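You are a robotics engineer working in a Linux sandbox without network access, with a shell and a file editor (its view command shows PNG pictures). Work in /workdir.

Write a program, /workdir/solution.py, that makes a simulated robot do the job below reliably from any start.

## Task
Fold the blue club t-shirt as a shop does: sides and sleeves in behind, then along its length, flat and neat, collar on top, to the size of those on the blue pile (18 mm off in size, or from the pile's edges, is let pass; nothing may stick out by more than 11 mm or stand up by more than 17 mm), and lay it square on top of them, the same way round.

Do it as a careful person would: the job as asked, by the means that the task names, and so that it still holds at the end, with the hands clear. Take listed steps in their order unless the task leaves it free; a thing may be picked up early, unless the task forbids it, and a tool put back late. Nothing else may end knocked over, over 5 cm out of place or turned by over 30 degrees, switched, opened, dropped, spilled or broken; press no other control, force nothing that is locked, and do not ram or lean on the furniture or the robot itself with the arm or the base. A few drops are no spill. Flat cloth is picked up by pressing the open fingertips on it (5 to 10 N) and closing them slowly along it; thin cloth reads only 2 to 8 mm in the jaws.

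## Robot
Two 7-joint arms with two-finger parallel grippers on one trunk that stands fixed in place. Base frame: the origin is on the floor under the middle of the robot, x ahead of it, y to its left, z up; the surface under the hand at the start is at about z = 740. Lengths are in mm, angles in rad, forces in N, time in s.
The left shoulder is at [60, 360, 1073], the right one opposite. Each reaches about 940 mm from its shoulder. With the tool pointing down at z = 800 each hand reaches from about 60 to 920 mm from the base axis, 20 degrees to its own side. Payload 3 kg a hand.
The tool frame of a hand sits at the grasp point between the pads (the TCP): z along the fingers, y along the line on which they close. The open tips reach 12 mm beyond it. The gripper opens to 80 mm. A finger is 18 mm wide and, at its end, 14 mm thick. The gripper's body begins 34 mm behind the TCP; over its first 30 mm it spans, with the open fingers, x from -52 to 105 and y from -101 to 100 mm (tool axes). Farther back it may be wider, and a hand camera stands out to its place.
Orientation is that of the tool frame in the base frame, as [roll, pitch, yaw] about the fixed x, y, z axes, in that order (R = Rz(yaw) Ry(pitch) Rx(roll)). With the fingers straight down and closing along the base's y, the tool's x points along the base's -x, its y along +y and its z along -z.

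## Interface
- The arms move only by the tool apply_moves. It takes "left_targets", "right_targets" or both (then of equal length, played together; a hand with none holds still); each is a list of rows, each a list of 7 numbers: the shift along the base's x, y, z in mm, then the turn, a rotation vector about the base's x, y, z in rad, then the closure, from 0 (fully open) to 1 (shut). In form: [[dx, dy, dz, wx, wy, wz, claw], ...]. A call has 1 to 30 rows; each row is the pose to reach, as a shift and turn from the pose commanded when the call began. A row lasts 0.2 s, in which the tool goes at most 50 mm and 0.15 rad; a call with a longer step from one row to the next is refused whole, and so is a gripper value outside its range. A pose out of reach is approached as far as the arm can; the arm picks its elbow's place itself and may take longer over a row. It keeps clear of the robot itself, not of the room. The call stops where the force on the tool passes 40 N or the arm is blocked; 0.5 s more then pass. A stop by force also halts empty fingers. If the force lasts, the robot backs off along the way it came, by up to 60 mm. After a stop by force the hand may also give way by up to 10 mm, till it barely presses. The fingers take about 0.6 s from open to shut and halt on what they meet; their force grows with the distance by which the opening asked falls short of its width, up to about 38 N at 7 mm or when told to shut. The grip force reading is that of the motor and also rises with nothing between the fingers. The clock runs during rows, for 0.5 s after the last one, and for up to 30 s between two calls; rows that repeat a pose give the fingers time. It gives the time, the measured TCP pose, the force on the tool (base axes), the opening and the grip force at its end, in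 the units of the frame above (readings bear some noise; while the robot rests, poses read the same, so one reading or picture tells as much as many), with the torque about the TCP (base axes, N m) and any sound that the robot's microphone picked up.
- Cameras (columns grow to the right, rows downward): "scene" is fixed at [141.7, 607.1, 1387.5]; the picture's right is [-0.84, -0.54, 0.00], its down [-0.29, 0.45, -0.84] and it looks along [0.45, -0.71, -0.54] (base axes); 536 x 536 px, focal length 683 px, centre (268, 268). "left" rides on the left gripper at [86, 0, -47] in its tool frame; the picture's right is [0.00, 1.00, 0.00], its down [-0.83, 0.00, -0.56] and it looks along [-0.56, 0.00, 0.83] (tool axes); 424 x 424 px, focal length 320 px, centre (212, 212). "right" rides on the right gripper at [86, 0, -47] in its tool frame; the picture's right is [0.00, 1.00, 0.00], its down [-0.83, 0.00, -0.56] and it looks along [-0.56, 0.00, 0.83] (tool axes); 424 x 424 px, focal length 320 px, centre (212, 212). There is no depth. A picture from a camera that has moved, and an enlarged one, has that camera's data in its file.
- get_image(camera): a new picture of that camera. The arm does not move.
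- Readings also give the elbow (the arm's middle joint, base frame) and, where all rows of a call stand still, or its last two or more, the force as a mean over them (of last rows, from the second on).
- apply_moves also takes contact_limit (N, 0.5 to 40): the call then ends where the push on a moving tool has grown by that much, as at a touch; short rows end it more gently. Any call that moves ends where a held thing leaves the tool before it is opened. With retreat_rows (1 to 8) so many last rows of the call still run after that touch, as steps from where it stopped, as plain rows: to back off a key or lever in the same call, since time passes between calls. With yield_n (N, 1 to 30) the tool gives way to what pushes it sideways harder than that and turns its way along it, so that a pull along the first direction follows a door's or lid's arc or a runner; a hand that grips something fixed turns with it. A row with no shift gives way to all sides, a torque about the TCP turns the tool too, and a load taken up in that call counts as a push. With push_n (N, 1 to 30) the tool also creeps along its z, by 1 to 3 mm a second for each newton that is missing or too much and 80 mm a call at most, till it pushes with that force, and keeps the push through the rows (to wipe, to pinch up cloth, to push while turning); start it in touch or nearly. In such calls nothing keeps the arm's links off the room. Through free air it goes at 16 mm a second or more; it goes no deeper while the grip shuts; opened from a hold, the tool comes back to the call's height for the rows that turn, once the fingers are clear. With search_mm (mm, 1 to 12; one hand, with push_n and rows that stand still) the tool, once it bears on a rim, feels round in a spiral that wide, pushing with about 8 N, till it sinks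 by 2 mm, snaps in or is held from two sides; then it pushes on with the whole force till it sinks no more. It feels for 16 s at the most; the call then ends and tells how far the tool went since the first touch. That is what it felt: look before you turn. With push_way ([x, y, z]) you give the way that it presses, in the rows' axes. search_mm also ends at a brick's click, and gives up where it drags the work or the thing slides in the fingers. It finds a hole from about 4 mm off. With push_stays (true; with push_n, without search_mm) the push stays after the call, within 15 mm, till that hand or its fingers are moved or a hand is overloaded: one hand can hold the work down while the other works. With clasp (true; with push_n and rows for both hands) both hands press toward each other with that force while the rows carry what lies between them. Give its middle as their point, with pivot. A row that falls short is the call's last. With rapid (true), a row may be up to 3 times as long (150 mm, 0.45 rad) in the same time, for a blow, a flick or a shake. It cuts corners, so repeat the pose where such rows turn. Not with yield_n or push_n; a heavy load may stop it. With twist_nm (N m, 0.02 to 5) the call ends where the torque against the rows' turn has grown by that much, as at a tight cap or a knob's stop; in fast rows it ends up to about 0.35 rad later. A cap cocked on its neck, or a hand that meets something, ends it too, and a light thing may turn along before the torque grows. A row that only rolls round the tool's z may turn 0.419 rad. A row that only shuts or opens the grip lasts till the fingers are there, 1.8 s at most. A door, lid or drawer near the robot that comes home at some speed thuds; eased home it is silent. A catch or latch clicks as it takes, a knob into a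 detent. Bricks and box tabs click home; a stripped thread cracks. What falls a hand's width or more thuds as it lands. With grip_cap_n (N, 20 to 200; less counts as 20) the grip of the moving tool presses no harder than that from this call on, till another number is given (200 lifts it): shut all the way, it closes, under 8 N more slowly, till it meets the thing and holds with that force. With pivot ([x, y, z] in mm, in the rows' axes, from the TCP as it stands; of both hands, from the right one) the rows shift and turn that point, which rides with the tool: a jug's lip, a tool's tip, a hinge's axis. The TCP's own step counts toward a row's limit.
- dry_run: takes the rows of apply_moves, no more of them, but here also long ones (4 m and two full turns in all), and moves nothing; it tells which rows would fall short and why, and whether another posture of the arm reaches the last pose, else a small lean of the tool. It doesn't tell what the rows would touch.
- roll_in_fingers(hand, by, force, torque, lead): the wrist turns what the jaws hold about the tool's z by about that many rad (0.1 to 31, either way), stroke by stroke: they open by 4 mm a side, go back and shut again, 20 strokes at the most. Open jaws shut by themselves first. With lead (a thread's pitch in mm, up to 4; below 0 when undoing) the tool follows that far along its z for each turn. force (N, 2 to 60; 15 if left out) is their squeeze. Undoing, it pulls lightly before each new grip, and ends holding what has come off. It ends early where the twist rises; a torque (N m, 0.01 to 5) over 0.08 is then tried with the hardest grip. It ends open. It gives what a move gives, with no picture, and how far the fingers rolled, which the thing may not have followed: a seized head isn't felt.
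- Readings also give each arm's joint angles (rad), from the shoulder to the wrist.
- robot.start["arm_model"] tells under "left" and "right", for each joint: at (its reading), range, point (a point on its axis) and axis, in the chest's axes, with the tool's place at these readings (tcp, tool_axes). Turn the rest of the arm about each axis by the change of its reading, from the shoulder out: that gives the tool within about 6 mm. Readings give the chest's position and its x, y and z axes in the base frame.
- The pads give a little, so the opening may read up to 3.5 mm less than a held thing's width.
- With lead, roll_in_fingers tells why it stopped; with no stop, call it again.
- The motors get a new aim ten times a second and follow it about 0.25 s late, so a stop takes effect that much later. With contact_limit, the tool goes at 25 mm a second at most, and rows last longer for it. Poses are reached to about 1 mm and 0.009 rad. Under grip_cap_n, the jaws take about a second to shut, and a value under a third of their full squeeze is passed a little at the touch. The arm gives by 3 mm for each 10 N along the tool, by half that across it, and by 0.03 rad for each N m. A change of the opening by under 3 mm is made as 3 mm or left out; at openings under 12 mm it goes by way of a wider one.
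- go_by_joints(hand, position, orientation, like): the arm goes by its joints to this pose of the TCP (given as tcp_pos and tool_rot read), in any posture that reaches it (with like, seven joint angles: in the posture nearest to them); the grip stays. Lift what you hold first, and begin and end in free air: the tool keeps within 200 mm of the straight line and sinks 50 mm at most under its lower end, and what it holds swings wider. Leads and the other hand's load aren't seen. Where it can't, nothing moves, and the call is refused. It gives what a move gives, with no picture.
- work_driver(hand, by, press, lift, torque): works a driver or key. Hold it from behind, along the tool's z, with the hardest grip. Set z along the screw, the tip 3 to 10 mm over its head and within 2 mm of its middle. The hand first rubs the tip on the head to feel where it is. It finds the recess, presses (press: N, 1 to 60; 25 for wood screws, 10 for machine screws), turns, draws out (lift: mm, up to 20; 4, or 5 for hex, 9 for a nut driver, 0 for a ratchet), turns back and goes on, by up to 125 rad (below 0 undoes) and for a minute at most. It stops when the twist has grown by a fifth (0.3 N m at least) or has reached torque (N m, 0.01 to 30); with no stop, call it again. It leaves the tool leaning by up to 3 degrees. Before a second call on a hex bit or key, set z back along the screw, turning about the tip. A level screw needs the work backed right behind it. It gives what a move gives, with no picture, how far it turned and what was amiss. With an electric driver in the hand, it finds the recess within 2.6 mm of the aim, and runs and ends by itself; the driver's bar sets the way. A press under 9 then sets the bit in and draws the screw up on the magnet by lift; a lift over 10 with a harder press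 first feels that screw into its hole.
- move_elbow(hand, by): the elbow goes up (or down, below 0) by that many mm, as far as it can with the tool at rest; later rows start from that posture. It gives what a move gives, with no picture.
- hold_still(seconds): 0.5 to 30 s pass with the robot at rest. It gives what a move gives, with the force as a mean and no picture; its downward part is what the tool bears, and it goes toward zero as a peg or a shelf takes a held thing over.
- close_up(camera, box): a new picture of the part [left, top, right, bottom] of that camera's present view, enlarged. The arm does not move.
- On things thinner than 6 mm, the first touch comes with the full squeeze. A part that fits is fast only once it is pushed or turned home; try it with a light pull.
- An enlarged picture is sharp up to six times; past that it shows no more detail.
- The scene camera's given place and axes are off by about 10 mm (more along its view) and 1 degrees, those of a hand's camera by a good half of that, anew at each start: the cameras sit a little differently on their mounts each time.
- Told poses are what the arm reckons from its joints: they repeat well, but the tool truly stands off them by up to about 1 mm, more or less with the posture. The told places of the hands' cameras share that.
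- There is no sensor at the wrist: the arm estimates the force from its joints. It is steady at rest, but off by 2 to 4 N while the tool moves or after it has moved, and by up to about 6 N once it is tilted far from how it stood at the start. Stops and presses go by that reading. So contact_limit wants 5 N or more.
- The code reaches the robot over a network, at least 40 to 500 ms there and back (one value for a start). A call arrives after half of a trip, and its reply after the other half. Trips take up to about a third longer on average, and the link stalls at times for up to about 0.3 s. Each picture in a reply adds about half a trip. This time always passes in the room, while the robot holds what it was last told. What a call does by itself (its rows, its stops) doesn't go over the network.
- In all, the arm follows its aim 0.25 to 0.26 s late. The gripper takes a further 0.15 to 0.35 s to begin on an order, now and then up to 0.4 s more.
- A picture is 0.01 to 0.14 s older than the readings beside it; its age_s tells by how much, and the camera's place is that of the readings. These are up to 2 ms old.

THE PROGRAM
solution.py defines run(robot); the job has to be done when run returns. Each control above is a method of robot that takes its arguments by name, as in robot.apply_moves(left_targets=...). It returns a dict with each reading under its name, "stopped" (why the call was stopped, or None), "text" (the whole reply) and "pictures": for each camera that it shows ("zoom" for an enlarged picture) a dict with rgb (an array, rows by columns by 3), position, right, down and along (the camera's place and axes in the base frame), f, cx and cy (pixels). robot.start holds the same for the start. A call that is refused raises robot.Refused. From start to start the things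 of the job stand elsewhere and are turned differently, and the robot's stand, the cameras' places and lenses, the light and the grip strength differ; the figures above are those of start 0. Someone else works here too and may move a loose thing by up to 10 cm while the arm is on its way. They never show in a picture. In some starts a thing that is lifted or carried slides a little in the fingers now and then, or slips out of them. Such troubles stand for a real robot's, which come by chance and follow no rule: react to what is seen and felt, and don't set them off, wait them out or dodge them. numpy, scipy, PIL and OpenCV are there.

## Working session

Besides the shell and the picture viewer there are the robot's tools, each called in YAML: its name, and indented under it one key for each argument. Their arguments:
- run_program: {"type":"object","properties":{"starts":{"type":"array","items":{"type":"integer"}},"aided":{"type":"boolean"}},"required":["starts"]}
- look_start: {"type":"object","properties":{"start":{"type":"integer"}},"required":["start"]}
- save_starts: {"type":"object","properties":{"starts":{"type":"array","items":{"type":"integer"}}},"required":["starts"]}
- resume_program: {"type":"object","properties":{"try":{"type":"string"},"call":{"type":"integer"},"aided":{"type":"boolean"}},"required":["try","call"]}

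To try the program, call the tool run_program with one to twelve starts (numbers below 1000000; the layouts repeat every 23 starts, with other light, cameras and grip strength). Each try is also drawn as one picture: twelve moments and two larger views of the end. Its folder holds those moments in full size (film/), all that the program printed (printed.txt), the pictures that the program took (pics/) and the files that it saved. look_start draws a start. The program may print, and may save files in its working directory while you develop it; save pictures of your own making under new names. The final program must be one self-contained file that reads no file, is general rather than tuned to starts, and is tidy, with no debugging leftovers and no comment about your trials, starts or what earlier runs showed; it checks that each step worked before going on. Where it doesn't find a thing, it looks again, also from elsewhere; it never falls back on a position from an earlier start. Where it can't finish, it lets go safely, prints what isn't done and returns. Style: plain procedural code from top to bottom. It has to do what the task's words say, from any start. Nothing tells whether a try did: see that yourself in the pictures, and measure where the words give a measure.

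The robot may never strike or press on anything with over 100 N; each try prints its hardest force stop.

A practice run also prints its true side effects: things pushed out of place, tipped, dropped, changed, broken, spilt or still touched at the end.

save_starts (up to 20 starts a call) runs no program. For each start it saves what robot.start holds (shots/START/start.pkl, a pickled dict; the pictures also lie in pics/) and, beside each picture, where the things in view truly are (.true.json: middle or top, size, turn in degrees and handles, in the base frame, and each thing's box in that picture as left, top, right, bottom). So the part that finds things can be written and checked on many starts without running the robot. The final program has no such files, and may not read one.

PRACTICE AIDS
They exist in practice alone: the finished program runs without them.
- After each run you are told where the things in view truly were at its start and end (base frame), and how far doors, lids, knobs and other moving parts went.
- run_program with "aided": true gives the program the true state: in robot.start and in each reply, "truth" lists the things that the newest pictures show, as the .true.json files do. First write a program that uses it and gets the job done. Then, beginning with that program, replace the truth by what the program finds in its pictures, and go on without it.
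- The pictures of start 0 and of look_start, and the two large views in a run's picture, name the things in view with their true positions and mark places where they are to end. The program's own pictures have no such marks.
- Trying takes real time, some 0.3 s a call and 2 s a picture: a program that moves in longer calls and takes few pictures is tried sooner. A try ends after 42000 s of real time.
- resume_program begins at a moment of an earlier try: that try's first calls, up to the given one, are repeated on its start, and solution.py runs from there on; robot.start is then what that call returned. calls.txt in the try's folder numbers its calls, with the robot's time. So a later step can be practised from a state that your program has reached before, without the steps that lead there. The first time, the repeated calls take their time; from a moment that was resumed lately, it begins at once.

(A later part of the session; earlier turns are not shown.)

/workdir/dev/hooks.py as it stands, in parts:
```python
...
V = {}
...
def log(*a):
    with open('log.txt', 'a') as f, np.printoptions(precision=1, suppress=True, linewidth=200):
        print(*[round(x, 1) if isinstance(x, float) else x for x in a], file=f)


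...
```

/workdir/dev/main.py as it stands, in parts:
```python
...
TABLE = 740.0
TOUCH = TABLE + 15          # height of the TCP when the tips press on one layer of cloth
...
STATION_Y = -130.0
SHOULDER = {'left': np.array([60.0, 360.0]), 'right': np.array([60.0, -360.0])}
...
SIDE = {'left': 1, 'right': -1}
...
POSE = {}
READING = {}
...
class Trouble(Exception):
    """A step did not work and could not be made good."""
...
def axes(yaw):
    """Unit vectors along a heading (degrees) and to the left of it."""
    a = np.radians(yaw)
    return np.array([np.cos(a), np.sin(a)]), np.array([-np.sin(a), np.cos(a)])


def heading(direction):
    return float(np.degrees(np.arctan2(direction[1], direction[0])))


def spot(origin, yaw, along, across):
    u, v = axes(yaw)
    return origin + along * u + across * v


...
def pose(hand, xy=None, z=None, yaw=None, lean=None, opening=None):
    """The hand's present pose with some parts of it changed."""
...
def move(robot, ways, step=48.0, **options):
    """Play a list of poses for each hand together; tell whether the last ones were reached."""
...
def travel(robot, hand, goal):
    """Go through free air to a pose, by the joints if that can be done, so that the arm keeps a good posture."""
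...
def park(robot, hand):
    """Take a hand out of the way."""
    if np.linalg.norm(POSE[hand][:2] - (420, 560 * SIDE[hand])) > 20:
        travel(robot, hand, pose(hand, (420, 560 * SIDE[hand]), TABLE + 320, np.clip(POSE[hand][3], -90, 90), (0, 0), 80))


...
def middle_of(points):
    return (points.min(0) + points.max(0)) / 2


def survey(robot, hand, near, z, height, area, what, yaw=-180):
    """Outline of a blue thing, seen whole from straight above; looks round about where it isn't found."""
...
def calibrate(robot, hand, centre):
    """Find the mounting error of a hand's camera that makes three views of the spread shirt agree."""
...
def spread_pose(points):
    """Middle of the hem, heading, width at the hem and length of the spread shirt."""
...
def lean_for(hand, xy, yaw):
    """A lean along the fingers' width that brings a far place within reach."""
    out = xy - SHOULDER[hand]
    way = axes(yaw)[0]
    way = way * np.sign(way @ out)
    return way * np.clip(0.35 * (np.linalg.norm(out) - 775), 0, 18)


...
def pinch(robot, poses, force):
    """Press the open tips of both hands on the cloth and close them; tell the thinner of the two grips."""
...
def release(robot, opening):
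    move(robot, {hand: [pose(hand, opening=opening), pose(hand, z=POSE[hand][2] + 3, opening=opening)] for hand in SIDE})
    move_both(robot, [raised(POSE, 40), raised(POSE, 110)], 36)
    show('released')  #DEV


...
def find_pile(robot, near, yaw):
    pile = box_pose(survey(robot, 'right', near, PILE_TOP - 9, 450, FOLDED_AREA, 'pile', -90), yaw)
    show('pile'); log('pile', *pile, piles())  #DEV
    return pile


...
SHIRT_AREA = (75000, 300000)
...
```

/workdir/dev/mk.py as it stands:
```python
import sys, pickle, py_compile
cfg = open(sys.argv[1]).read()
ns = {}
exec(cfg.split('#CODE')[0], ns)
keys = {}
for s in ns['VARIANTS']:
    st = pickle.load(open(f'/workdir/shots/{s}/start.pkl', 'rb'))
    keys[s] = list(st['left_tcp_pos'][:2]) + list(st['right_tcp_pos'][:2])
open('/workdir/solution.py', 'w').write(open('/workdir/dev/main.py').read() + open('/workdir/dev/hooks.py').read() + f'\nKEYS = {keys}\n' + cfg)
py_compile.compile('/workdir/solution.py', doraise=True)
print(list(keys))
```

```bash
cd /workdir/runs; for s in 0 1 4 7 10 12 14 20; do echo == $s; grep -E "^PUSH|piles|truth" 019_start$s/log.txt | sed -e 's/want \[[^]]*\]//' | cut -c1-210; done
```

```text
== 0
   piles [([580.0, -407.0, 771.0], 6.0), ([592.0, -398.0, 750.0], 3.0)]
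   piles [([580.0, -407.0, 771.0], 6.0), ([592.0, -398.0, 750.0], 3.0)]
PUSH A out STOP went 183.9 of 280.8 pose [ 568.8 -340.6  766.3  -85.2    1.9   -7.1]  F [-0.6, -1.5, 0.9] T [0.07, -0.17, 0.05] w 80.0
   truth [([577.0, -224.0, 750.0], 7.0, None, 0), ([565.0, -224.0, 771.0], 8.0, None, 0)]
   piles [([565.0, -224.0, 771.0], 8.0), ([577.0, -224.0, 750.0], 7.0)]
PUSH A back ok went 159.0 of 158.5 pose [ 558.6 -275.2  756.6  100.5    3.2  -27.8]  F [-1.6, -0.7, -0.8] T [-0.04, -0.22, 0.1] w 80.0
   piles [([582.0, -382.0, 771.0], 6.0), ([593.0, -383.0, 750.0], 5.0)]
PUSH B out ok went 256.7 of 256.2 pose [ 548.  -242.8  756.3  -88.5    0.3   -0.2]  F [-0.1, -0.2, 1.8] T [-0.02, -0.12, 0.0] w 80.0
   piles [([542.0, -125.0, 771.0], 5.0), ([553.0, -125.0, 750.0], 5.0)]
PUSH B back STOP went 97.4 of 259.6 pose [ 538.3 -114.2  765.2   99.8    3.4  -28. ]  F [-0.2, -0.3, 0.3] T [-0.06, -0.07, 0.09] w 80.0
   truth [([565.0, -223.0, 750.0], 4.0, None, 0), ([553.0, -227.0, 771.0], 6.0, None, 0)]
   piles [([553.0, -227.0, 771.0], 6.0), ([565.0, -223.0, 750.0], 4.0)]
PUSH C out ok went 98.8 of 99.3 pose [ 554.1 -242.2  756.9  -88.9   -1.3   11.8]  F [-0.5, -1.3, 0.3] T [0.12, -0.15, -0.01] w 80.0
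   piles [([546.0, -129.0, 771.0], 5.0), ([558.0, -125.0, 750.0], 3.0)]
PUSH C back ok went 254.9 of 255.1 pose [ 550.3 -275.8  756.4  100.8    2.1  -19.9]  F [-0.9, -0.7, -1.9] T [-0.01, -0.15, 0.09] w 80.0
   piles [([587.0, -384.0, 771.0], 8.0), ([599.0, -379.0, 750.0], 6.0)]
PUSH D out ok went 260.6 of 259.0 pose [ 547.  -244.8  764.3  -88.6    0.6   -7.2]  F [-0.8, -2.8, 1.0] T [0.27, -0.33, 0.09] w 80.0
   piles [([561.0, -129.0, 771.0], 6.0), ([572.0, -130.0, 750.0], 5.0)]
PUSH D back ok went 253.8 of 253.7 pose [ 550.6 -275.6  757.4  100.3    2.7  -27.6]  F [1.2, 0.3, -0.4] T [0.08, 0.02, 0.03] w 80.0
   piles [([584.0, -381.0, 771.0], 6.0), ([596.0, -382.0, 750.0], 5.0)]
PUSH E out ok went 255.3 of 255.5 pose [ 548.5 -245.6  755.6  -88.6    0.3   -6.8]  F [1.1, -2.2, 0.1] T [0.04, -0.02, 0.06] w 80.0
   piles [([544.0, -129.0, 771.0], 6.0), ([556.0, -129.0, 750.0], 5.0)]
PUSH E back STOP went 139.8 of 255.3 pose [ 545.4 -158.6  764.8   99.1    3.   -36.2]  F [0.1, -0.6, -0.3] T [0.01, -0.13, 0.24] w 80.0
   truth [([565.0, -269.0, 750.0], 1.0, None, 0), ([555.0, -274.0, 771.0], 4.0, None, 0)]
   piles [([555.0, -274.0, 771.0], 4.0), ([565.0, -269.0, 750.0], 1.0)]
PUSH F out ok went 145.3 of 146.3 pose [ 555.9 -244.3  763.8  -88.4    0.6   -7.1]  F [-1.0, -2.2, -1.2] T [0.2, -0.15, 0.22] w 80.0
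   piles [([555.0, -129.0, 771.0], 5.0), ([564.0, -130.0, 750.0], 4.0)]
PUSH F back ok went 255.5 of 254.2 pose [ 551.1 -276.1  757.   100.1    2.9  -28. ]  F [-1.2, -1.0, -0.8] T [-0.05, -0.32, 0.24] w 80.0
   piles [([584.0, -382.0, 771.0], 5.0), ([593.0, -383.0, 750.0], 5.0)]
PUSH G out STOP went 228.0 of 256.4 pose [ 557.3 -270.4  764.5  -86.    -0.2   -0.1]  F [0.8, -0.6, 1.0] T [0.04, -0.08, 0.22] w 80.0
   truth [([565.0, -152.0, 750.0], 7.0, None, 0), ([556.0, -154.0, 771.0], 7.0, None, 0)]
   piles [([556.0, -154.0, 771.0], 7.0), ([565.0, -152.0, 750.0], 7.0)]
PUSH G back STOP went 200.3 of 229.1 pose [ 558.9 -246.6  775.9   99.5    4.4  -26.6]  F [0.5, -1.5, 2.3] T [0.19, -0.4, 0.15] w 80.0
   truth [([563.0, -255.0, 750.0], -1.0, None, 0), ([569.0, -360.0, 769.0], 3.0, None, 10)]
   piles [([569.0, -358.0, 769.0], 3.0), ([563.0, -251.0, 750.0], -1.0)]
== 1
   piles [([717.0, -397.0, 771.0], 25.0), ([725.0, -388.0, 750.0], 22.0)]
   piles [([717.0, -397.0, 771.0], 25.0), ([725.0, -388.0, 750.0], 22.0)]
PUSH A out ok went 299.3 of 298.0 pose [ 624.4 -239.1  763.4  -69.8    3.2   -6.5]  F [-2.5, 0.2, 0.1] T [-0.07, -0.25, -0.03] w 80.0
   piles [([596.0, -123.0, 771.0], 24.0), ([608.0, -128.0, 750.0], 24.0)]
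PUSH A back ok went 276.1 of 274.6 pose [ 646.3 -283.1  756.7  119.7   12.   -25.2]  F [-3.2, -1.2, 1.4] T [0.14, -0.23, -0.1] w 80.0
   piles [([713.0, -369.0, 771.0], 26.0), ([724.0, -373.0, 750.0], 25.0)]
PUSH B out ok went 271.7 of 271.1 pose [ 625.9 -237.2  756.5  -69.4    0.4   -0.1]  F [-0.3, 1.1, -0.5] T [-0.23, -0.29, -0.12] w 80.0
   piles [([582.0, -127.0, 771.0], 25.0), ([592.0, -129.0, 750.0], 24.0)]
PUSH B back STOP went 35.4 of 276.9 pose [550.2 -61.7 763.9 119.   12.2 -25.6]  F [-3.2, -1.7, 0.7] T [0.05, -0.36, 0.2] w 80.0
   truth [([600.0, -162.0, 771.0], 26.0, None, 0), ([609.0, -160.0, 750.0], 23.0, None, 0)]
   piles [([600.0, -162.0, 771.0], 26.0), ([609.0, -160.0, 750.0], 23.0)]
PUSH C back ok went 238.0 of 237.5 pose [ 649.1 -281.9  757.8  119.5    8.2  -17.9]  F [-2.7, -0.3, 0.2] T [-0.05, -0.25, -0.03] w 80.0
   piles [([715.0, -373.0, 771.0], 27.0), ([724.0, -373.0, 750.0], 25.0)]
PUSH D out ok went 276.3 of 275.6 pose [ 625.  -239.6  764.   -69.3    2.8   -6.4]  F [-0.8, -1.1, 1.1] T [-0.04, -0.23, -0.17] w 80.0
   piles [([600.0, -126.0, 771.0], 25.0), ([610.0, -129.0, 750.0], 24.0)]
PUSH D back ok went 269.0 of 270.2 pose [ 646.7 -281.4  757.4  119.4   11.7  -25.9]  F [-3.5, 0.0, 0.4] T [0.08, -0.27, -0.02] w 80.0
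   piles [([713.0, -368.0, 771.0], 26.0), ([724.0, -372.0, 750.0], 24.0)]
PUSH E out ok went 271.2 of 270.2 pose [ 626.1 -239.2  756.3  -69.8    3.1   -6.2]  F [-2.1, -1.7, 1.2] T [0.09, -0.2, -0.1] w 80.0
   piles [([584.0, -130.0, 771.0], 25.0), ([594.0, -132.0, 750.0], 24.0)]
PUSH E back STOP went 84.7 of 273.3 pose [ 573.1 -107.1  764.4  118.1   15.2  -33.1]  F [-3.3, -0.6, 2.1] T [0.04, -0.22, 0.02] w 80.0
   truth [([628.0, -206.0, 750.0], 21.0, None, 0), ([621.0, -211.0, 771.0], 24.0, None, 0)]
   piles [([621.0, -211.0, 771.0], 24.0), ([628.0, -206.0, 750.0], 21.0)]
PUSH F out ok went 89.6 of 89.2 pose [ 635.3 -234.   763.5  -69.4    2.9   -6.6]  F [-1.7, -1.6, -0.1] T [0.05, -0.32, 0.04] w 80.0
   piles [([593.0, -126.0, 771.0], 24.0), ([601.0, -130.0, 750.0], 23.0)]
PUSH F back ok went 273.6 of 273.1 pose [ 646.5 -282.7  757.7  120.    11.6  -25.2]  F [-2.9, 0.4, 2.1] T [-0.11, -0.26, -0.05] w 80.0
   piles [([714.0, -369.0, 771.0], 25.0), ([723.0, -373.0, 750.0], 25.0)]
PUSH G out ok went 272.5 of 271.5 pose [ 625.8 -236.8  763.4  -69.5   -0.1   -0. ]  F [-2.0, -0.3, 0.3] T [0.0, -0.29, -0.01] w 80.0
   piles [([594.0, -124.0, 771.0], 24.0), ([602.0, -127.0, 750.0], 24.0)]
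PUSH G back STOP went 111.7 of 274.5 pose [ 597.6 -125.9  775.3  115.3   11.7  -24.5]  F [-2.5, -1.5, 2.9] T [0.06, -0.24, 0.07] w 80.0
   truth [([632.0, -207.0, 750.0], 17.0, None, 0), ([636.0, -235.0, 771.0], 21.0, None, 0)]
   piles [([635.0, -234.0, 771.0], 21.0), ([631.0, -206.0, 750.0], 17.0)]
== 4
   piles [([525.0, -415.0, 771.0], 5.0), ([537.0, -408.0, 750.0], 2.0)]
   piles [([525.0, -415.0, 771.0], 5.0), ([537.0, -408.0, 750.0], 2.0)]
PUSH A out STOP went 232.1 of 288.4 pose [ 505.8 -301.4  766.5  -87.3    1.4   -6.9]  F [-1.1, -0.6, -0.8] T [0.05, 0.07, 0.0] w 80.1
   truth [([521.0, -187.0, 750.0], 5.0, None, 0), ([509.0, -184.0, 771.0], 6.0, None, 0)]
   piles [([509.0, -184.0, 771.0], 6.0), ([521.0, -187.0, 750.0], 5.0)]
PUSH A back ok went 207.3 of 206.5 pose [ 502.1 -283.2  757.5   99.3    2.4  -27.9]  F [0.7, 1.1, -1.0] T [-0.14, 0.33, -0.13] w 80.1
   piles [([529.0, -389.0, 771.0], 5.0), ([540.0, -392.0, 750.0], 4.0)]
PUSH B out ok went 262.3 of 262.9 pose [ 494.6 -243.6  756.   -89.6    0.1    0. ]  F [0.1, 0.2, -3.2] T [0.08, 0.04, -0.12] w 80.1
   piles [([490.0, -125.0, 771.0], 5.0), ([502.0, -127.0, 750.0], 3.0)]
PUSH B back STOP went 137.0 of 267.1 pose [ 490.7 -154.3  764.1   99.4    2.5  -28. ]  F [-0.9, -1.7, -1.1] T [0.16, -0.05, 0.18] w 80.1
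   truth [([507.0, -267.0, 771.0], 6.0, None, 0), ([518.0, -265.0, 750.0], 3.0, None, 0)]
   piles [([507.0, -267.0, 771.0], 6.0), ([518.0, -265.0, 750.0], 3.0)]
PUSH C out ok went 139.3 of 139.5 pose [ 498.7 -242.3  757.1  -89.5   -1.2   12.2]  F [0.7, -2.3, -2.1] T [0.26, 0.29, -0.12] w 80.1
   piles [([491.0, -128.0, 771.0], 5.0), ([502.0, -125.0, 750.0], 3.0)]
PUSH C back ok went 262.3 of 264.0 pose [ 498.3 -282.3  757.6   99.6    1.7  -20. ]  F [-0.1, -0.5, -2.9] T [0.05, 0.09, 0.04] w 80.1
   piles [([531.0, -391.0, 771.0], 7.0), ([541.0, -388.0, 750.0], 5.0)]
PUSH D out ok went 267.1 of 265.2 pose [ 493.5 -244.8  763.5  -89.8    0.8   -7.3]  F [-0.9, -0.9, -1.4] T [0.02, -0.11, -0.14] w 80.1
   piles [([510.0, -129.0, 771.0], 5.0), ([520.0, -131.0, 750.0], 3.0)]
PUSH D back ok went 262.0 of 261.4 pose [ 498.1 -283.6  757.4   99.4    2.6  -27.7]  F [0.7, 1.1, -2.1] T [-0.07, 0.24, 0.09] w 80.1
   piles [([530.0, -389.0, 771.0], 6.0), ([541.0, -391.0, 750.0], 4.0)]
PUSH E out ok went 264.2 of 263.0 pose [ 494.3 -245.   756.4  -89.5    0.4   -6.7]  F [-0.5, 1.1, -2.6] T [0.04, 0.13, -0.12] w 80.1
   piles [([490.0, -129.0, 771.0], 5.0), ([501.0, -130.0, 750.0], 3.0)]
PUSH E back STOP went 81.5 of 263.1 pose [ 486.2 -100.1  763.6   99.4    3.2  -35.8]  F [-1.7, -0.4, -2.6] T [0.09, 0.04, 0.1] w 80.1
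   truth [([508.0, -210.0, 750.0], 2.0, None, 0), ([499.0, -214.0, 771.0], 5.0, None, 0)]
   piles [([499.0, -214.0, 771.0], 5.0), ([508.0, -210.0, 750.0], 2.0)]
PUSH F out ok went 87.8 of 86.3 pose [ 503.3 -243.6  764.3  -89.4    0.7   -6.9]  F [-1.6, -1.4, -1.3] T [0.03, 0.02, -0.11] w 80.1
   piles [([502.0, -128.0, 771.0], 3.0), ([511.0, -131.0, 750.0], 3.0)]
PUSH F back ok went 261.7 of 263.0 pose [ 496.5 -282.7  757.1   99.6    2.3  -27.5]  F [-0.9, -0.6, -1.7] T [0.14, -0.04, 0.12] w 80.1
   piles [([531.0, -388.0, 771.0], 4.0), ([540.0, -390.0, 750.0], 4.0)]
PUSH G out STOP went 127.8 of 262.1 pose [ 531.5 -374.9  763.8  -83.1   -0.     0.1]  F [0.2, -1.3, -2.8] T [0.17, 0.07, -0.04] w 80.1
   truth [([524.0, -258.0, 750.0], 10.0, None, 0), ([516.0, -260.0, 771.0], 9.0, None, 0)]
   piles [([516.0, -260.0, 771.0], 9.0), ([524.0, -258.0, 750.0], 10.0)]
PUSH G back STOP went 86.6 of 130.1 pose [ 527.4 -235.6  773.8   92.8    0.5  -27.5]  F [-1.0, -0.8, 0.2] T [-0.02, -0.08, 0.03] w 80.1
   truth [([519.0, -337.0, 750.0], -3.0, None, 0), ([516.0, -351.0, 771.0], -2.0, None, 0)]
   piles [([516.0, -351.0, 771.0], -2.0), ([519.0, -337.0, 750.0], -3.0)]
== 7
   piles [([603.0, -425.0, 771.0], -8.0), ([613.0, -429.0, 750.0], -10.0)]
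   piles [([603.0, -425.0, 771.0], -8.0), ([613.0, -429.0, 750.0], -10.0)]
PUSH A out STOP went 43.3 of 296.8 pose [ 603.7 -498.9  766.8  -99.1   -1.    -6.7]  F [-0.8, -2.7, 0.5] T [0.39, -0.02, -0.25] w 79.6
   truth [([617.0, -394.0, 750.0], -6.0, None, 0), ([612.0, -382.0, 771.0], -6.0, None, 0)]
   piles [([612.0, -382.0, 771.0], -6.0), ([617.0, -394.0, 750.0], -6.0)]
PUSH B out ok went 255.2 of 253.7 pose [ 619.2 -241.8  755.3  -90.6    0.     0.3]  F [-0.4, -1.3, 1.6] T [0.29, -0.12, 0.05] w 79.6
   piles [([612.0, -124.0, 771.0], 2.0), ([622.0, -127.0, 750.0], 2.0)]
PUSH B back STOP went 33.3 of 275.8 pose [616.9 -49.  763.9  95.1   0.7 -27.8]  F [-2.2, -1.4, 1.5] T [0.47, -0.19, -0.08] w 79.6
   truth [([614.0, -163.0, 771.0], 0.0, None, 0), ([621.0, -164.0, 750.0], -1.0, None, 0)]
   piles [([614.0, -163.0, 771.0], 0.0), ([621.0, -164.0, 750.0], -1.0)]
PUSH C back ok went 238.4 of 236.9 pose [ 617.1 -292.7  757.3   86.5   -2.9  -19.5]  F [-0.3, -1.1, 1.2] T [0.38, -0.01, -0.05] w 79.6
   piles [([616.0, -404.0, 771.0], -7.0), ([621.0, -414.0, 750.0], -8.0)]
PUSH D out ok went 276.1 of 275.6 pose [ 618.1 -244.2  763.7  -90.6    0.7   -6.8]  F [-0.2, -2.9, 0.7] T [0.46, -0.02, -0.02] w 79.6
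   piles [([626.0, -129.0, 771.0], 3.0), ([636.0, -132.0, 750.0], 2.0)]
PUSH D back ok went 272.4 of 271.4 pose [ 617.9 -292.2  756.9   86.6   -3.5  -27.9]  F [-1.1, -1.2, 0.8] T [0.49, -0.04, -0.1] w 79.6
   piles [([598.0, -401.0, 771.0], -7.0), ([604.0, -414.0, 750.0], -8.0)]
PUSH E out ok went 275.1 of 273.2 pose [ 618.4 -244.2  755.5  -90.8    0.9   -7. ]  F [-0.5, -1.6, 0.7] T [0.32, -0.14, 0.0] w 79.6
   piles [([611.0, -128.0, 771.0], 2.0), ([621.0, -131.0, 750.0], 1.0)]
PUSH E back STOP went 163.0 of 271.7 pose [ 622.1 -180.5  767.5   90.3   -2.4  -35.9]  F [-1.6, -0.7, 0.7] T [0.32, -0.26, 0.05] w 79.6
   truth [([613.0, -296.0, 750.0], -8.0, None, 0), ([606.0, -297.0, 771.0], -5.0, None, 0)]
   piles [([606.0, -297.0, 771.0], -5.0), ([613.0, -296.0, 750.0], -8.0)]
PUSH F out ok went 171.8 of 169.0 pose [ 625.1 -243.3  763.7  -90.9   -0.    -7. ]  F [0.5, -3.1, 1.5] T [0.37, -0.04, -0.09] w 79.6
   piles [([619.0, -127.0, 771.0], 3.0), ([626.0, -131.0, 750.0], 2.0)]
PUSH F back ok went 272.6 of 273.0 pose [ 617.1 -291.7  756.9   86.5   -3.8  -27.7]  F [-1.0, -0.9, 1.7] T [0.46, -0.09, -0.08] w 79.6
   piles [([601.0, -399.0, 771.0], -7.0), ([604.0, -414.0, 750.0], -9.0)]
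PUSH G out STOP went 158.3 of 271.0 pose [ 614.7 -356.5  764.5  -94.6   -0.1   -0.3]  F [0.3, -2.3, 1.0] T [0.45, 0.0, -0.02] w 79.6
   truth [([622.0, -246.0, 750.0], -2.0, None, 0), ([617.0, -240.0, 771.0], 0.0, None, 0)]
   piles [([617.0, -240.0, 771.0], 0.0), ([622.0, -246.0, 750.0], -2.0)]
PUSH G back STOP went 111.5 of 160.2 pose [ 633.6 -243.3  775.6   86.3   -1.8  -27.3]  F [-1.0, -2.1, 2.3] T [0.37, 0.06, 0.02] w 79.6
   truth [([614.0, -322.0, 750.0], -11.0, None, 0), ([607.0, -358.0, 771.0], -9.0, None, 0)]
   piles [([607.0, -358.0, 771.0], -9.0), ([614.0, -322.0, 750.0], -11.0)]
== 10
   piles [([550.0, -425.0, 771.0], -9.0), ([559.0, -430.0, 750.0], -12.0)]
   piles [([550.0, -425.0, 771.0], -9.0), ([559.0, -430.0, 750.0], -12.0)]
PUSH A out STOP went 230.4 of 298.8 pose [ 562.8 -311.6  765.9  -98.2   -0.3   -7.5]  F [2.5, -1.2, -0.4] T [0.16, 0.31, 0.0] w 79.5
   truth [([589.0, -209.0, 750.0], -6.0, None, 0), ([584.0, -197.0, 771.0], -6.0, None, 0)]
   piles [([584.0, -197.0, 771.0], -6.0), ([589.0, -209.0, 750.0], -6.0)]
PUSH A back ok went 205.8 of 205.4 pose [ 562.2 -292.5  756.9   85.4   -4.2  -27.4]  F [2.6, 1.4, 4.9] T [0.03, 0.29, -0.02] w 79.5
   piles [([562.0, -401.0, 771.0], -10.0), ([567.0, -417.0, 750.0], -10.0)]
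PUSH B out ok went 274.4 of 273.6 pose [ 566.9 -240.8  756.2  -99.4    0.1    0.2]  F [2.3, -1.8, 0.7] T [0.05, 0.28, 0.03] w 79.6
   piles [([582.0, -124.0, 771.0], -7.0), ([589.0, -135.0, 750.0], -7.0)]
PUSH B back STOP went 81.7 of 277.6 pose [584.1 -97.5 764.1  86.6  -3.4 -27.9]  F [2.9, -2.9, 0.0] T [0.25, 0.41, -0.11] w 79.5
   truth [([574.0, -210.0, 771.0], -8.0, None, 0), ([580.0, -219.0, 750.0], -9.0, None, 0)]
   piles [([574.0, -210.0, 771.0], -8.0), ([580.0, -219.0, 750.0], -9.0)]
PUSH C out ok went 83.1 of 82.6 pose [ 577.9 -242.1  756.5  -99.9    1.3   12. ]  F [1.8, -0.3, 2.1] T [0.08, 0.08, 0.2] w 79.5
   piles [([585.0, -127.0, 771.0], -7.0), ([592.0, -135.0, 750.0], -9.0)]
PUSH C back ok went 274.9 of 275.0 pose [ 556.9 -291.4  757.    85.3   -3.2  -19.7]  F [1.7, -0.6, -0.9] T [0.01, 0.4, 0.07] w 79.5
   piles [([562.0, -405.0, 771.0], -8.0), ([569.0, -415.0, 750.0], -10.0)]
PUSH D out ok went 277.2 of 277.7 pose [ 564.4 -243.6  764.3  -99.5   -0.    -7. ]  F [0.9, -3.3, 0.9] T [0.21, -0.01, -0.18] w 79.5
   piles [([597.0, -132.0, 771.0], -5.0), ([602.0, -143.0, 750.0], -7.0)]
PUSH D back ok went 271.5 of 271.5 pose [ 560.4 -291.6  757.9   85.5   -4.5  -27.5]  F [3.6, -0.4, -0.1] T [0.06, 0.52, -0.07] w 79.5
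   piles [([562.0, -402.0, 771.0], -8.0), ([568.0, -416.0, 750.0], -10.0)]
PUSH E out ok went 274.9 of 274.7 pose [ 565.3 -242.8  756.1  -99.5   -0.7   -7.3]  F [3.5, -1.6, 0.3] T [0.08, 0.5, 0.02] w 79.6
   piles [([580.0, -127.0, 771.0], -6.0), ([585.0, -138.0, 750.0], -7.0)]
PUSH E back STOP went 186.1 of 274.4 pose [ 571.5 -202.1  764.6   86.2   -5.2  -35.6]  F [2.3, -0.8, -1.2] T [-0.11, 0.48, -0.1] w 79.5
   truth [([559.0, -323.0, 750.0], -12.0, None, 0), ([554.0, -316.0, 771.0], -9.0, None, 0)]
   piles [([554.0, -316.0, 771.0], -9.0), ([559.0, -323.0, 750.0], -12.0)]
PUSH F out STOP went 62.8 of 190.4 pose [ 548.5 -369.7  765.1 -102.7   -1.5   -6.7]  F [0.9, -1.1, -1.3] T [0.07, 0.18, -0.03] w 79.5
   truth [([570.0, -270.0, 750.0], -10.0, None, 0), ([568.0, -255.0, 771.0], -9.0, None, 0)]
   piles [([568.0, -255.0, 771.0], -9.0), ([570.0, -270.0, 750.0], -10.0)]
PUSH F back ok went 142.6 of 146.0 pose [ 561.7 -289.7  759.3   85.5   -4.7  -27.5]  F [4.0, 5.1, 6.6] T [-0.18, 0.83, -0.16] w 79.5
   piles [([552.0, -398.0, 771.0], -9.0), ([554.0, -413.0, 750.0], -10.0)]
PUSH G out STOP went 96.2 of 271.8 pose [ 553.3 -417.2  764.9  -99.3   -0.4   -0.3]  F [2.0, 0.0, -0.6] T [-0.11, 0.16, -0.01] w 79.5
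   truth [([570.0, -312.0, 750.0], -6.0, None, 0), ([568.0, -302.0, 771.0], -5.0, None, 0)]
   piles [([568.0, -302.0, 771.0], -5.0), ([570.0, -312.0, 750.0], -6.0)]
PUSH G back STOP went 85.2 of 99.1 pose [ 581.1 -279.3  775.1   84.5   -3.9  -27. ]  F [2.5, -1.7, 0.0] T [-0.11, 0.43, 0.07] w 79.5
   truth [([555.0, -377.0, 750.0], -15.0, None, 0), ([550.0, -392.0, 771.0], -11.0, None, 0)]
   piles [([550.0, -391.0, 771.0], -11.0), ([555.0, -377.0, 750.0], -15.0)]
== 12
   piles [([697.0, -452.0, 771.0], 24.0), ([704.0, -443.0, 750.0], 21.0)]
   piles [([697.0, -452.0, 771.0], 24.0), ([704.0, -443.0, 750.0], 21.0)]
PUSH A out ok went 356.3 of 355.8 pose [ 582.4 -241.1  763.5  -70.1    3.1   -6.4]  F [0.8, -2.0, 1.1] T [0.15, -0.01, 0.09] w 79.8
   piles [([557.0, -126.0, 771.0], 24.0), ([567.0, -128.0, 750.0], 23.0)]
PUSH A back ok went 330.2 of 329.8 pose [ 626.4 -337.6  757.3  118.5   11.5  -25.5]  F [0.8, 0.0, 0.8] T [0.03, 0.22, 0.05] w 79.8
   piles [([692.0, -425.0, 771.0], 24.0), ([703.0, -428.0, 750.0], 24.0)]
PUSH B out ok went 331.7 of 329.2 pose [ 582.  -237.7  755.8  -70.2   -0.2   -0.1]  F [0.7, -0.8, 1.8] T [0.03, 0.01, 0.01] w 79.8
   piles [([541.0, -128.0, 771.0], 24.0), ([551.0, -129.0, 750.0], 23.0)]
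PUSH B back STOP went 158.6 of 334.6 pose [ 559.2 -174.3  764.1  117.    11.   -26. ]  F [0.1, -0.6, 0.2] T [0.07, 0.0, 0.08] w 79.8
   truth [([612.0, -274.0, 771.0], 23.0, None, 0), ([620.0, -272.0, 750.0], 21.0, None, 0)]
   piles [([612.0, -274.0, 771.0], 23.0), ([620.0, -272.0, 750.0], 21.0)]
PUSH C out ok went 158.1 of 158.7 pose [ 591.3 -234.9  756.8  -70.3   -5.1   11.2]  F [-1.6, -1.6, 2.0] T [0.05, -0.31, -0.03] w 79.8
   piles [([545.0, -129.0, 771.0], 23.0), ([553.0, -126.0, 750.0], 21.0)]
PUSH C back ok went 331.9 of 332.0 pose [ 625.9 -337.5  757.2  118.1    7.9  -17.9]  F [-0.4, 1.0, 0.5] T [-0.18, -0.02, 0.11] w 79.8
   piles [([697.0, -425.0, 771.0], 25.0), ([706.0, -425.0, 750.0], 23.0)]
PUSH D out ok went 331.6 of 331.4 pose [ 582.6 -241.3  764.1  -70.1    3.    -6.5]  F [0.3, -2.1, 2.9] T [0.16, -0.06, -0.02] w 79.8
   piles [([560.0, -124.0, 771.0], 24.0), ([570.0, -127.0, 750.0], 23.0)]
PUSH D back ok went 329.9 of 330.5 pose [ 626.2 -337.   757.3  118.6   11.6  -25.6]  F [0.0, 0.3, 2.9] T [0.16, 0.06, 0.03] w 79.8
   piles [([697.0, -421.0, 771.0], 25.0), ([708.0, -425.0, 750.0], 24.0)]
PUSH E out ok went 329.6 of 327.8 pose [ 583.3 -240.6  755.8  -70.1    2.7   -6.1]  F [0.3, -2.1, 1.5] T [0.27, 0.07, 0.11] w 79.8
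   piles [([540.0, -130.0, 771.0], 24.0), ([551.0, -132.0, 750.0], 23.0)]
PUSH E back STOP went 35.2 of 333.3 pose [507.6 -61.9 762.2 118.5  14.7 -32.5]  F [0.2, -1.3, 0.8] T [0.18, 0.13, 0.05] w 79.8
   truth [([555.0, -164.0, 771.0], 24.0, None, 0), ([564.0, -163.0, 750.0], 22.0, None, 0)]
   piles [([555.0, -164.0, 771.0], 24.0), ([564.0, -163.0, 750.0], 22.0)]
PUSH F back ok went 296.6 of 296.1 pose [ 628.8 -337.   757.6  118.7   11.4  -25.7]  F [0.0, 0.0, 4.0] T [0.12, -0.01, 0.15] w 79.8
   piles [([701.0, -424.0, 771.0], 26.0), ([710.0, -425.0, 750.0], 24.0)]
PUSH G out STOP went 303.7 of 332.3 pose [ 597.8 -264.2  765.6  -68.     0.1   -0.3]  F [-1.0, -1.9, 0.8] T [0.12, -0.04, -0.12] w 79.8
   truth [([575.0, -153.0, 750.0], 25.0, None, 0), ([565.0, -152.0, 771.0], 26.0, None, 0)]
   piles [([565.0, -152.0, 771.0], 26.0), ([575.0, -153.0, 750.0], 25.0)]
PUSH G back STOP went 105.0 of 302.7 pose [ 570.5 -144.9  776.1  114.9   11.3  -24.5]  F [1.5, -1.9, 0.9] T [-0.01, 0.28, 0.09] w 79.8
   truth [([606.0, -229.0, 750.0], 18.0, None, 0), ([608.0, -254.0, 771.0], 20.0, None, 0)]
   piles [([608.0, -254.0, 771.0], 20.0), ([606.0, -229.0, 750.0], 18.0)]
== 14
   piles [([679.0, -449.0, 771.0], -11.0), ([689.0, -453.0, 750.0], -13.0)]
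   piles [([679.0, -449.0, 771.0], -11.0), ([689.0, -453.0, 750.0], -13.0)]
PUSH A out STOP went 53.6 of 321.1 pose [ 692.4 -515.8  766.  -100.    -1.1   -7.1]  F [-2.2, -0.5, -2.4] T [0.03, -0.23, 0.12] w 79.5
   truth [([695.0, -410.0, 750.0], -8.0, None, 0), ([690.0, -395.0, 771.0], -7.0, None, 0)]
   piles [([690.0, -395.0, 771.0], -7.0), ([695.0, -410.0, 750.0], -8.0)]
PUSH B out ok went 281.8 of 268.6 pose [ 708.8 -229.5  755.8  -73.7   -0.    -0.2]  F [0.9, -2.1, -0.7] T [-0.03, -0.05, 0.0] w 79.5
   piles [([657.0, -120.0, 771.0], 18.0), ([667.0, -119.0, 750.0], 17.0)]
PUSH B back STOP went 140.8 of 304.1 pose [ 695.6 -140.4  773.9   99.4    2.9  -27.3]  F [-2.2, 0.1, 3.7] T [0.09, -0.08, 0.16] w 79.5
   truth [([693.0, -234.0, 750.0], 4.0, None, 0), ([685.0, -257.0, 771.0], 4.0, None, 0)]
   piles [([685.0, -257.0, 771.0], 4.0), ([693.0, -234.0, 750.0], 4.0)]
PUSH C out ok went 142.2 of 132.1 pose [ 715.2 -228.2  760.8  -73.3   -4.8   10.8]  F [-1.2, -6.2, 6.3] T [0.24, 0.19, 0.32] w 79.8
   piles [([656.0, -125.0, 771.0], 19.0), ([659.0, -125.0, 750.0], 20.0)]
PUSH C back ok went 313.0 of 299.2 pose [ 715.3 -319.9  756.7   83.4   -3.8  -19.5]  F [0.3, 1.0, -1.3] T [0.03, -0.18, 0.09] w 79.5
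   piles [([696.0, -427.0, 771.0], -11.0), ([696.0, -440.0, 750.0], -11.0)]
PUSH D out ok went 315.3 of 300.8 pose [ 710.4 -230.8  763.9  -73.8    2.6   -6.6]  F [0.4, -4.4, 0.6] T [0.38, -0.21, 0.22] w 79.5
   piles [([667.0, -122.0, 771.0], 19.0), ([672.0, -124.0, 750.0], 18.0)]
PUSH D back ok went 314.5 of 301.4 pose [ 715.1 -320.5  756.7   83.7   -5.   -27.6]  F [-0.1, 1.1, -0.4] T [-0.13, 0.29, 0.06] w 79.5
   piles [([694.0, -427.0, 771.0], -9.0), ([696.0, -442.0, 750.0], -11.0)]
PUSH E out ok went 312.1 of 300.7 pose [ 708.7 -232.7  755.7  -73.8    2.2   -6.8]  F [-0.7, -0.6, -0.4] T [0.27, -0.18, 0.07] w 79.5
   piles [([655.0, -125.0, 771.0], 19.0), ([662.0, -123.0, 750.0], 17.0)]
PUSH E back STOP went 99.2 of 299.3 pose [ 680.9 -102.9  767.1  103.9    6.4  -35.7]  F [-0.7, 2.2, -0.2] T [-0.09, 0.06, 0.11] w 79.5
   truth [([685.0, -206.0, 750.0], 8.0, None, 0), ([681.0, -221.0, 771.0], 10.0, None, 0)]
   piles [([681.0, -221.0, 771.0], 10.0), ([685.0, -206.0, 750.0], 8.0)]
PUSH F out ok went 103.2 of 96.5 pose [ 714.7 -229.4  763.6  -73.5    2.5   -6.7]  F [-0.8, -2.9, 1.4] T [0.26, -0.26, 0.3] w 79.5
   piles [([658.0, -124.0, 771.0], 19.0), ([662.0, -127.0, 750.0], 18.0)]
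PUSH F back ok went 314.8 of 300.0 pose [ 716.  -320.7  757.    83.5   -5.2  -27.1]  F [-0.1, 0.8, -1.5] T [-0.1, 0.09, 0.23] w 79.5
   piles [([696.0, -426.0, 771.0], -10.0), ([696.0, -442.0, 750.0], -11.0)]
PUSH G out ok went 313.6 of 299.9 pose [ 708.5 -228.9  764.   -73.5   -0.3   -0.2]  F [-1.2, -1.0, -0.8] T [0.11, -0.24, 0.34] w 79.5
   piles [([656.0, -122.0, 771.0], 20.0), ([660.0, -125.0, 750.0], 19.0)]
PUSH G back STOP went 76.7 of 302.1 pose [675.5 -79.8 774.9 106.4   7.  -26.4]  F [-2.6, 0.1, 1.0] T [-0.1, -0.21, 0.25] w 79.5
   truth [([672.0, -169.0, 750.0], 11.0, None, 0), ([675.0, -200.0, 771.0], 10.0, None, 0)]
   piles [([675.0, -200.0, 771.0], 10.0), ([672.0, -169.0, 750.0], 11.0)]
== 20
   piles [([655.0, -451.0, 771.0], 10.0), ([666.0, -439.0, 750.0], 7.0)]
   piles [([655.0, -451.0, 771.0], 10.0), ([666.0, -439.0, 750.0], 7.0)]
PUSH A out STOP went 168.4 of 328.5 pose [ 643.4 -400.9  765.6  -80.6    1.8   -6.8]  F [-1.1, -3.4, -0.8] T [0.22, -0.12, 0.05] w 80.0
   truth [([640.0, -284.0, 750.0], 12.0, None, 0), ([630.0, -285.0, 771.0], 12.0, None, 0)]
   piles [([630.0, -285.0, 771.0], 12.0), ([640.0, -284.0, 750.0], 12.0)]
PUSH A back ok went 144.0 of 142.8 pose [ 625.2 -321.9  757.   104.3    5.2  -27.6]  F [-2.1, 0.2, 4.0] T [0.04, -0.23, 0.15] w 80.0
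   piles [([656.0, -426.0, 771.0], 9.0), ([666.0, -426.0, 750.0], 9.0)]
PUSH B out ok went 305.7 of 304.0 pose [ 601.9 -242.1  755.1  -84.5    0.2   -0.2]  F [1.6, -0.7, 1.3] T [0.07, 0.09, 0.06] w 80.0
   piles [([589.0, -125.0, 771.0], 9.0), ([600.0, -123.0, 750.0], 9.0)]
PUSH B back STOP went 120.1 of 307.7 pose [ 588.4 -137.5  765.4  103.6    4.7  -27.7]  F [-1.8, -1.7, -0.9] T [0.06, -0.18, 0.23] w 80.0
   truth [([613.0, -248.0, 771.0], 10.0, None, 0), ([623.0, -242.0, 750.0], 7.0, None, 0)]
   piles [([613.0, -248.0, 771.0], 10.0), ([623.0, -242.0, 750.0], 7.0)]
PUSH C out ok went 121.7 of 121.4 pose [ 609.5 -241.6  756.8  -84.6   -1.8   12.1]  F [0.3, -1.9, -1.5] T [0.26, 0.03, 0.0] w 80.0
   piles [([592.0, -128.0, 771.0], 9.0), ([602.0, -121.0, 750.0], 7.0)]
PUSH C back ok went 304.9 of 304.1 pose [ 615.2 -322.7  757.3  104.8    3.6  -19.7]  F [-1.9, 0.9, 2.0] T [0.06, -0.09, 0.26] w 80.0
   piles [([660.0, -427.0, 771.0], 12.0), ([670.0, -422.0, 750.0], 10.0)]
PUSH D out ok went 306.3 of 306.0 pose [ 600.5 -245.6  763.3  -84.7    1.1   -6.9]  F [-0.5, -3.1, 0.6] T [0.23, 0.0, 0.11] w 80.0
   piles [([607.0, -128.0, 771.0], 10.0), ([617.0, -127.0, 750.0], 9.0)]
PUSH D back ok went 302.5 of 301.6 pose [ 614.8 -322.4  757.   104.6    5.3  -27.3]  F [-1.1, -1.0, 0.1] T [0.01, 0.05, 0.19] w 80.0
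   piles [([660.0, -423.0, 771.0], 11.0), ([671.0, -422.0, 750.0], 10.0)]
PUSH E out ok went 301.8 of 302.0 pose [ 601.3 -245.7  755.5  -84.6    1.    -6.8]  F [1.4, -1.4, -0.7] T [0.16, 0.15, 0.17] w 80.0
   piles [([590.0, -129.0, 771.0], 10.0), ([601.0, -127.0, 750.0], 9.0)]
PUSH E back STOP went 118.4 of 303.5 pose [ 590.3 -136.6  764.8  103.4    6.2  -35.3]  F [0.5, -0.7, -1.6] T [-0.12, -0.03, 0.03] w 80.0
   truth [([620.0, -242.0, 750.0], 6.0, None, 0), ([611.0, -250.0, 771.0], 9.0, None, 0)]
   piles [([611.0, -250.0, 771.0], 9.0), ([620.0, -242.0, 750.0], 6.0)]
PUSH F out ok went 124.4 of 123.1 pose [ 611.2 -243.1  764.1  -84.3    1.3   -6.8]  F [-1.9, -0.9, 1.9] T [0.06, -0.17, 0.16] w 80.0
   piles [([601.0, -129.0, 771.0], 9.0), ([609.0, -127.0, 750.0], 8.0)]
PUSH F back ok went 302.4 of 301.5 pose [ 614.9 -322.7  757.1  104.6    5.1  -27.8]  F [-0.3, -0.6, 2.9] T [0.07, -0.17, 0.19] w 80.0
   piles [([660.0, -424.0, 771.0], 10.0), ([668.0, -424.0, 750.0], 9.0)]
PUSH G out ok went 303.0 of 302.9 pose [ 601.1 -243.2  764.1  -84.7    0.2   -0.2]  F [1.2, -1.7, 0.0] T [0.13, 0.14, 0.02] w 80.0
   piles [([604.0, -126.0, 771.0], 9.0), ([613.0, -124.0, 750.0], 9.0)]
PUSH G back STOP went 158.9 of 304.0 pose [ 611.  -176.3  775.9   99.6    4.6  -26.7]  F [-0.7, -1.1, 1.3] T [-0.2, 0.05, 0.28] w 80.0
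   truth [([616.0, -263.0, 750.0], -1.0, None, 0), ([616.0, -292.0, 771.0], 4.0, None, 0)]
   piles [([616.0, -292.0, 771.0], 4.0), ([616.0, -263.0, 750.0], -1.0)]
```

View /workdir/runs/019_start1/film.png

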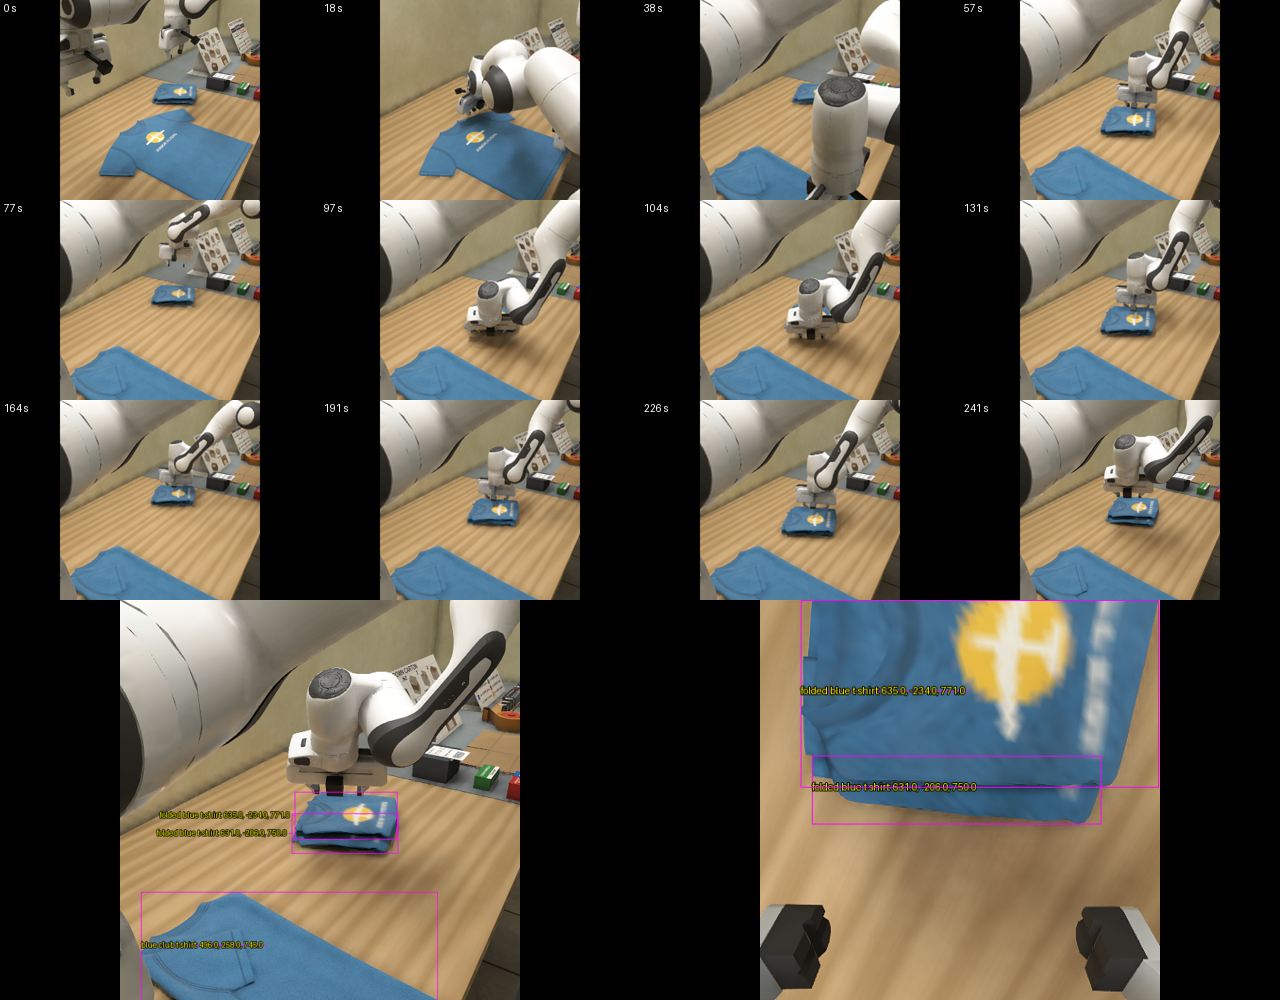

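```bash
cd /workdir/dev; cat > p4.py <<'E'
BASE = dict(W=193, s=84, lam=17, firm=5, far=825, rlean=28, rtips=9, rz=16, olean=7, otips=13, oz=17, ohigh=26, offc=12000, taper=4.5, opath=4.5, rpath=4.5, bias=0, climit=25)
VARIANTS = {}
#CODE
def shove(robot, pile, goal, goal_yaw):
    middle, yaw, wide, _ = pile
    span = np.linalg.norm(goal - middle)
    side = -np.sign((goal - middle) @ axes(yaw)[1])
    lean, tips, z = (V['rlean'], V['rtips'], TABLE + V['rz']) if side > 0 else (-V['olean'], V['otips'], TABLE + V['oz'])
    square = side * (90 + V['taper'])
    path = side * (90 + (V['rpath'] if side > 0 else V['opath']))
    curve = CubicHermiteSpline([0, span], [middle, goal], [-axes(a + path)[0] for a in (yaw, goal_yaw)])
    off_middle = -side * np.clip(V['offc'] * np.radians(goal_yaw - yaw) / span, -25, 25)

    def at(gone, gap=0.0, height=z):
        facing = heading(-curve(gone, 1)) - path
        xy = spot(curve(gone), facing, off_middle, side * (wide / 2 + tips + gap))
        return pose('right', xy, height, facing + square, -lean * axes(facing + square)[0], 80)

    gap, first = (28, z) if side > 0 else (12, TABLE + V['ohigh'])
    park(robot, 'left')
    if not travel(robot, 'right', at(0, gap, z + 140)):
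        raise Trouble('the hand could not reach the pile')
    move(robot, {'right': [at(0, gap, z + 50)]})
    move(robot, {'right': [at(0, gap, first + 10)]}, step=10, contact_limit=8)
    move(robot, {'right': [at(0, gap, first)]}, step=2.6, contact_limit=8)
    log('   down', POSE['right'][2] - first, READING['right_force'])
    if POSE['right'][2] < first + 3:
        way = [at(0, 0, first), at(12, 0, first)] + ([at(12, 6, first), at(12, 6)] if side < 0 else [])
        way += [at(d) for d in np.linspace(12, span, int(span / 20) + 2)]
        p0 = POSE['right'].copy()
        ok = move(robot, {'right': way}, step=30, contact_limit=V['climit'])
        log('PUSH', V['name'], 'out' if side < 0 else 'back', 'ok' if ok else 'STOP', 'went', np.linalg.norm(POSE['right'][:2] - p0[:2]) - gap, 'of', span, 'z', POSE['right'][2], 'F', READING['right_force'])
        move(robot, {'right': [pose('right', spot(POSE['right'][:2], POSE['right'][3], 10 + 15 * (side > 0), 0))]}, step=30)
    move(robot, {'right': [pose('right', z=z + 140)]}, step=36)


def station_for(pile):
    middle, yaw = pile[:2]
    for turn in range(0, 40, 2):
        way = axes(yaw + turn / 2 + V['bias'])[1]
        station = middle + way * (STATION_Y - middle[1]) / way[1]
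        if np.linalg.norm(spot(station, yaw + turn, 150, 43) - SHOULDER['left']) < V['far']:
            break
    return station, yaw + turn


def do_job(robot):
    pts = survey(robot, 'left', (540, 30), TABLE + 2, 600, SHIRT_AREA, 'shirt')
    calibrate(robot, 'right', middle_of(pts))
    hem, yaw, spread, length = spread_pose(pts)
    line = {'left': spot(hem, yaw, length - 47, 0), 'right': spot(hem, yaw, 14, 0)}
    yaws = {'left': yaw - 180, 'right': yaw}
    pinch(robot, {hand: pose(hand, xy, TOUCH, yaws[hand], lean_for(hand, xy, yaws[hand]), 30) for hand, xy in line.items()}, 7)
    dy = 370 - max(line['left'][1], line['right'][1])
    move(robot, {h: [pose(h, z=TOUCH + 40), pose(h, POSE[h][:2] + (0, dy), TOUCH + 60), pose(h, POSE[h][:2] + (0, dy), TOUCH + 15)] for h in SIDE}, 40)
    release(robot, 30)
    home = pile = find_pile(robot, (620, -450), 0)
    TRY = [dict(name='A'),
           dict(name='B', opath=-2.25, bias=2.25),
           dict(name='C', opath=-4.5, bias=4.5),
           dict(name='D', opath=0, bias=0, rlean=22),
           ]
    k = int(home[0][0]) % 4
    for t in TRY[k:] + TRY[:k]:
        V.update(BASE); V.update(t)
        for goal in (station_for(pile), home[:2]):
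            if abs((goal[0] - pile[0]) @ axes(pile[1])[1]) > 50:
                y0 = pile[1]
                shove(robot, pile, *goal)
                pile = find_pile(robot, *goal)
                log('ERR', V['name'], 'out' if goal[0][1] > -200 else 'back', (pile[0] - goal[0]) @ np.column_stack(axes(goal[1])), pile[1] - goal[1], 'turn', goal[1] - y0)
E
python mk.py p4.py
```

```text
[]
```

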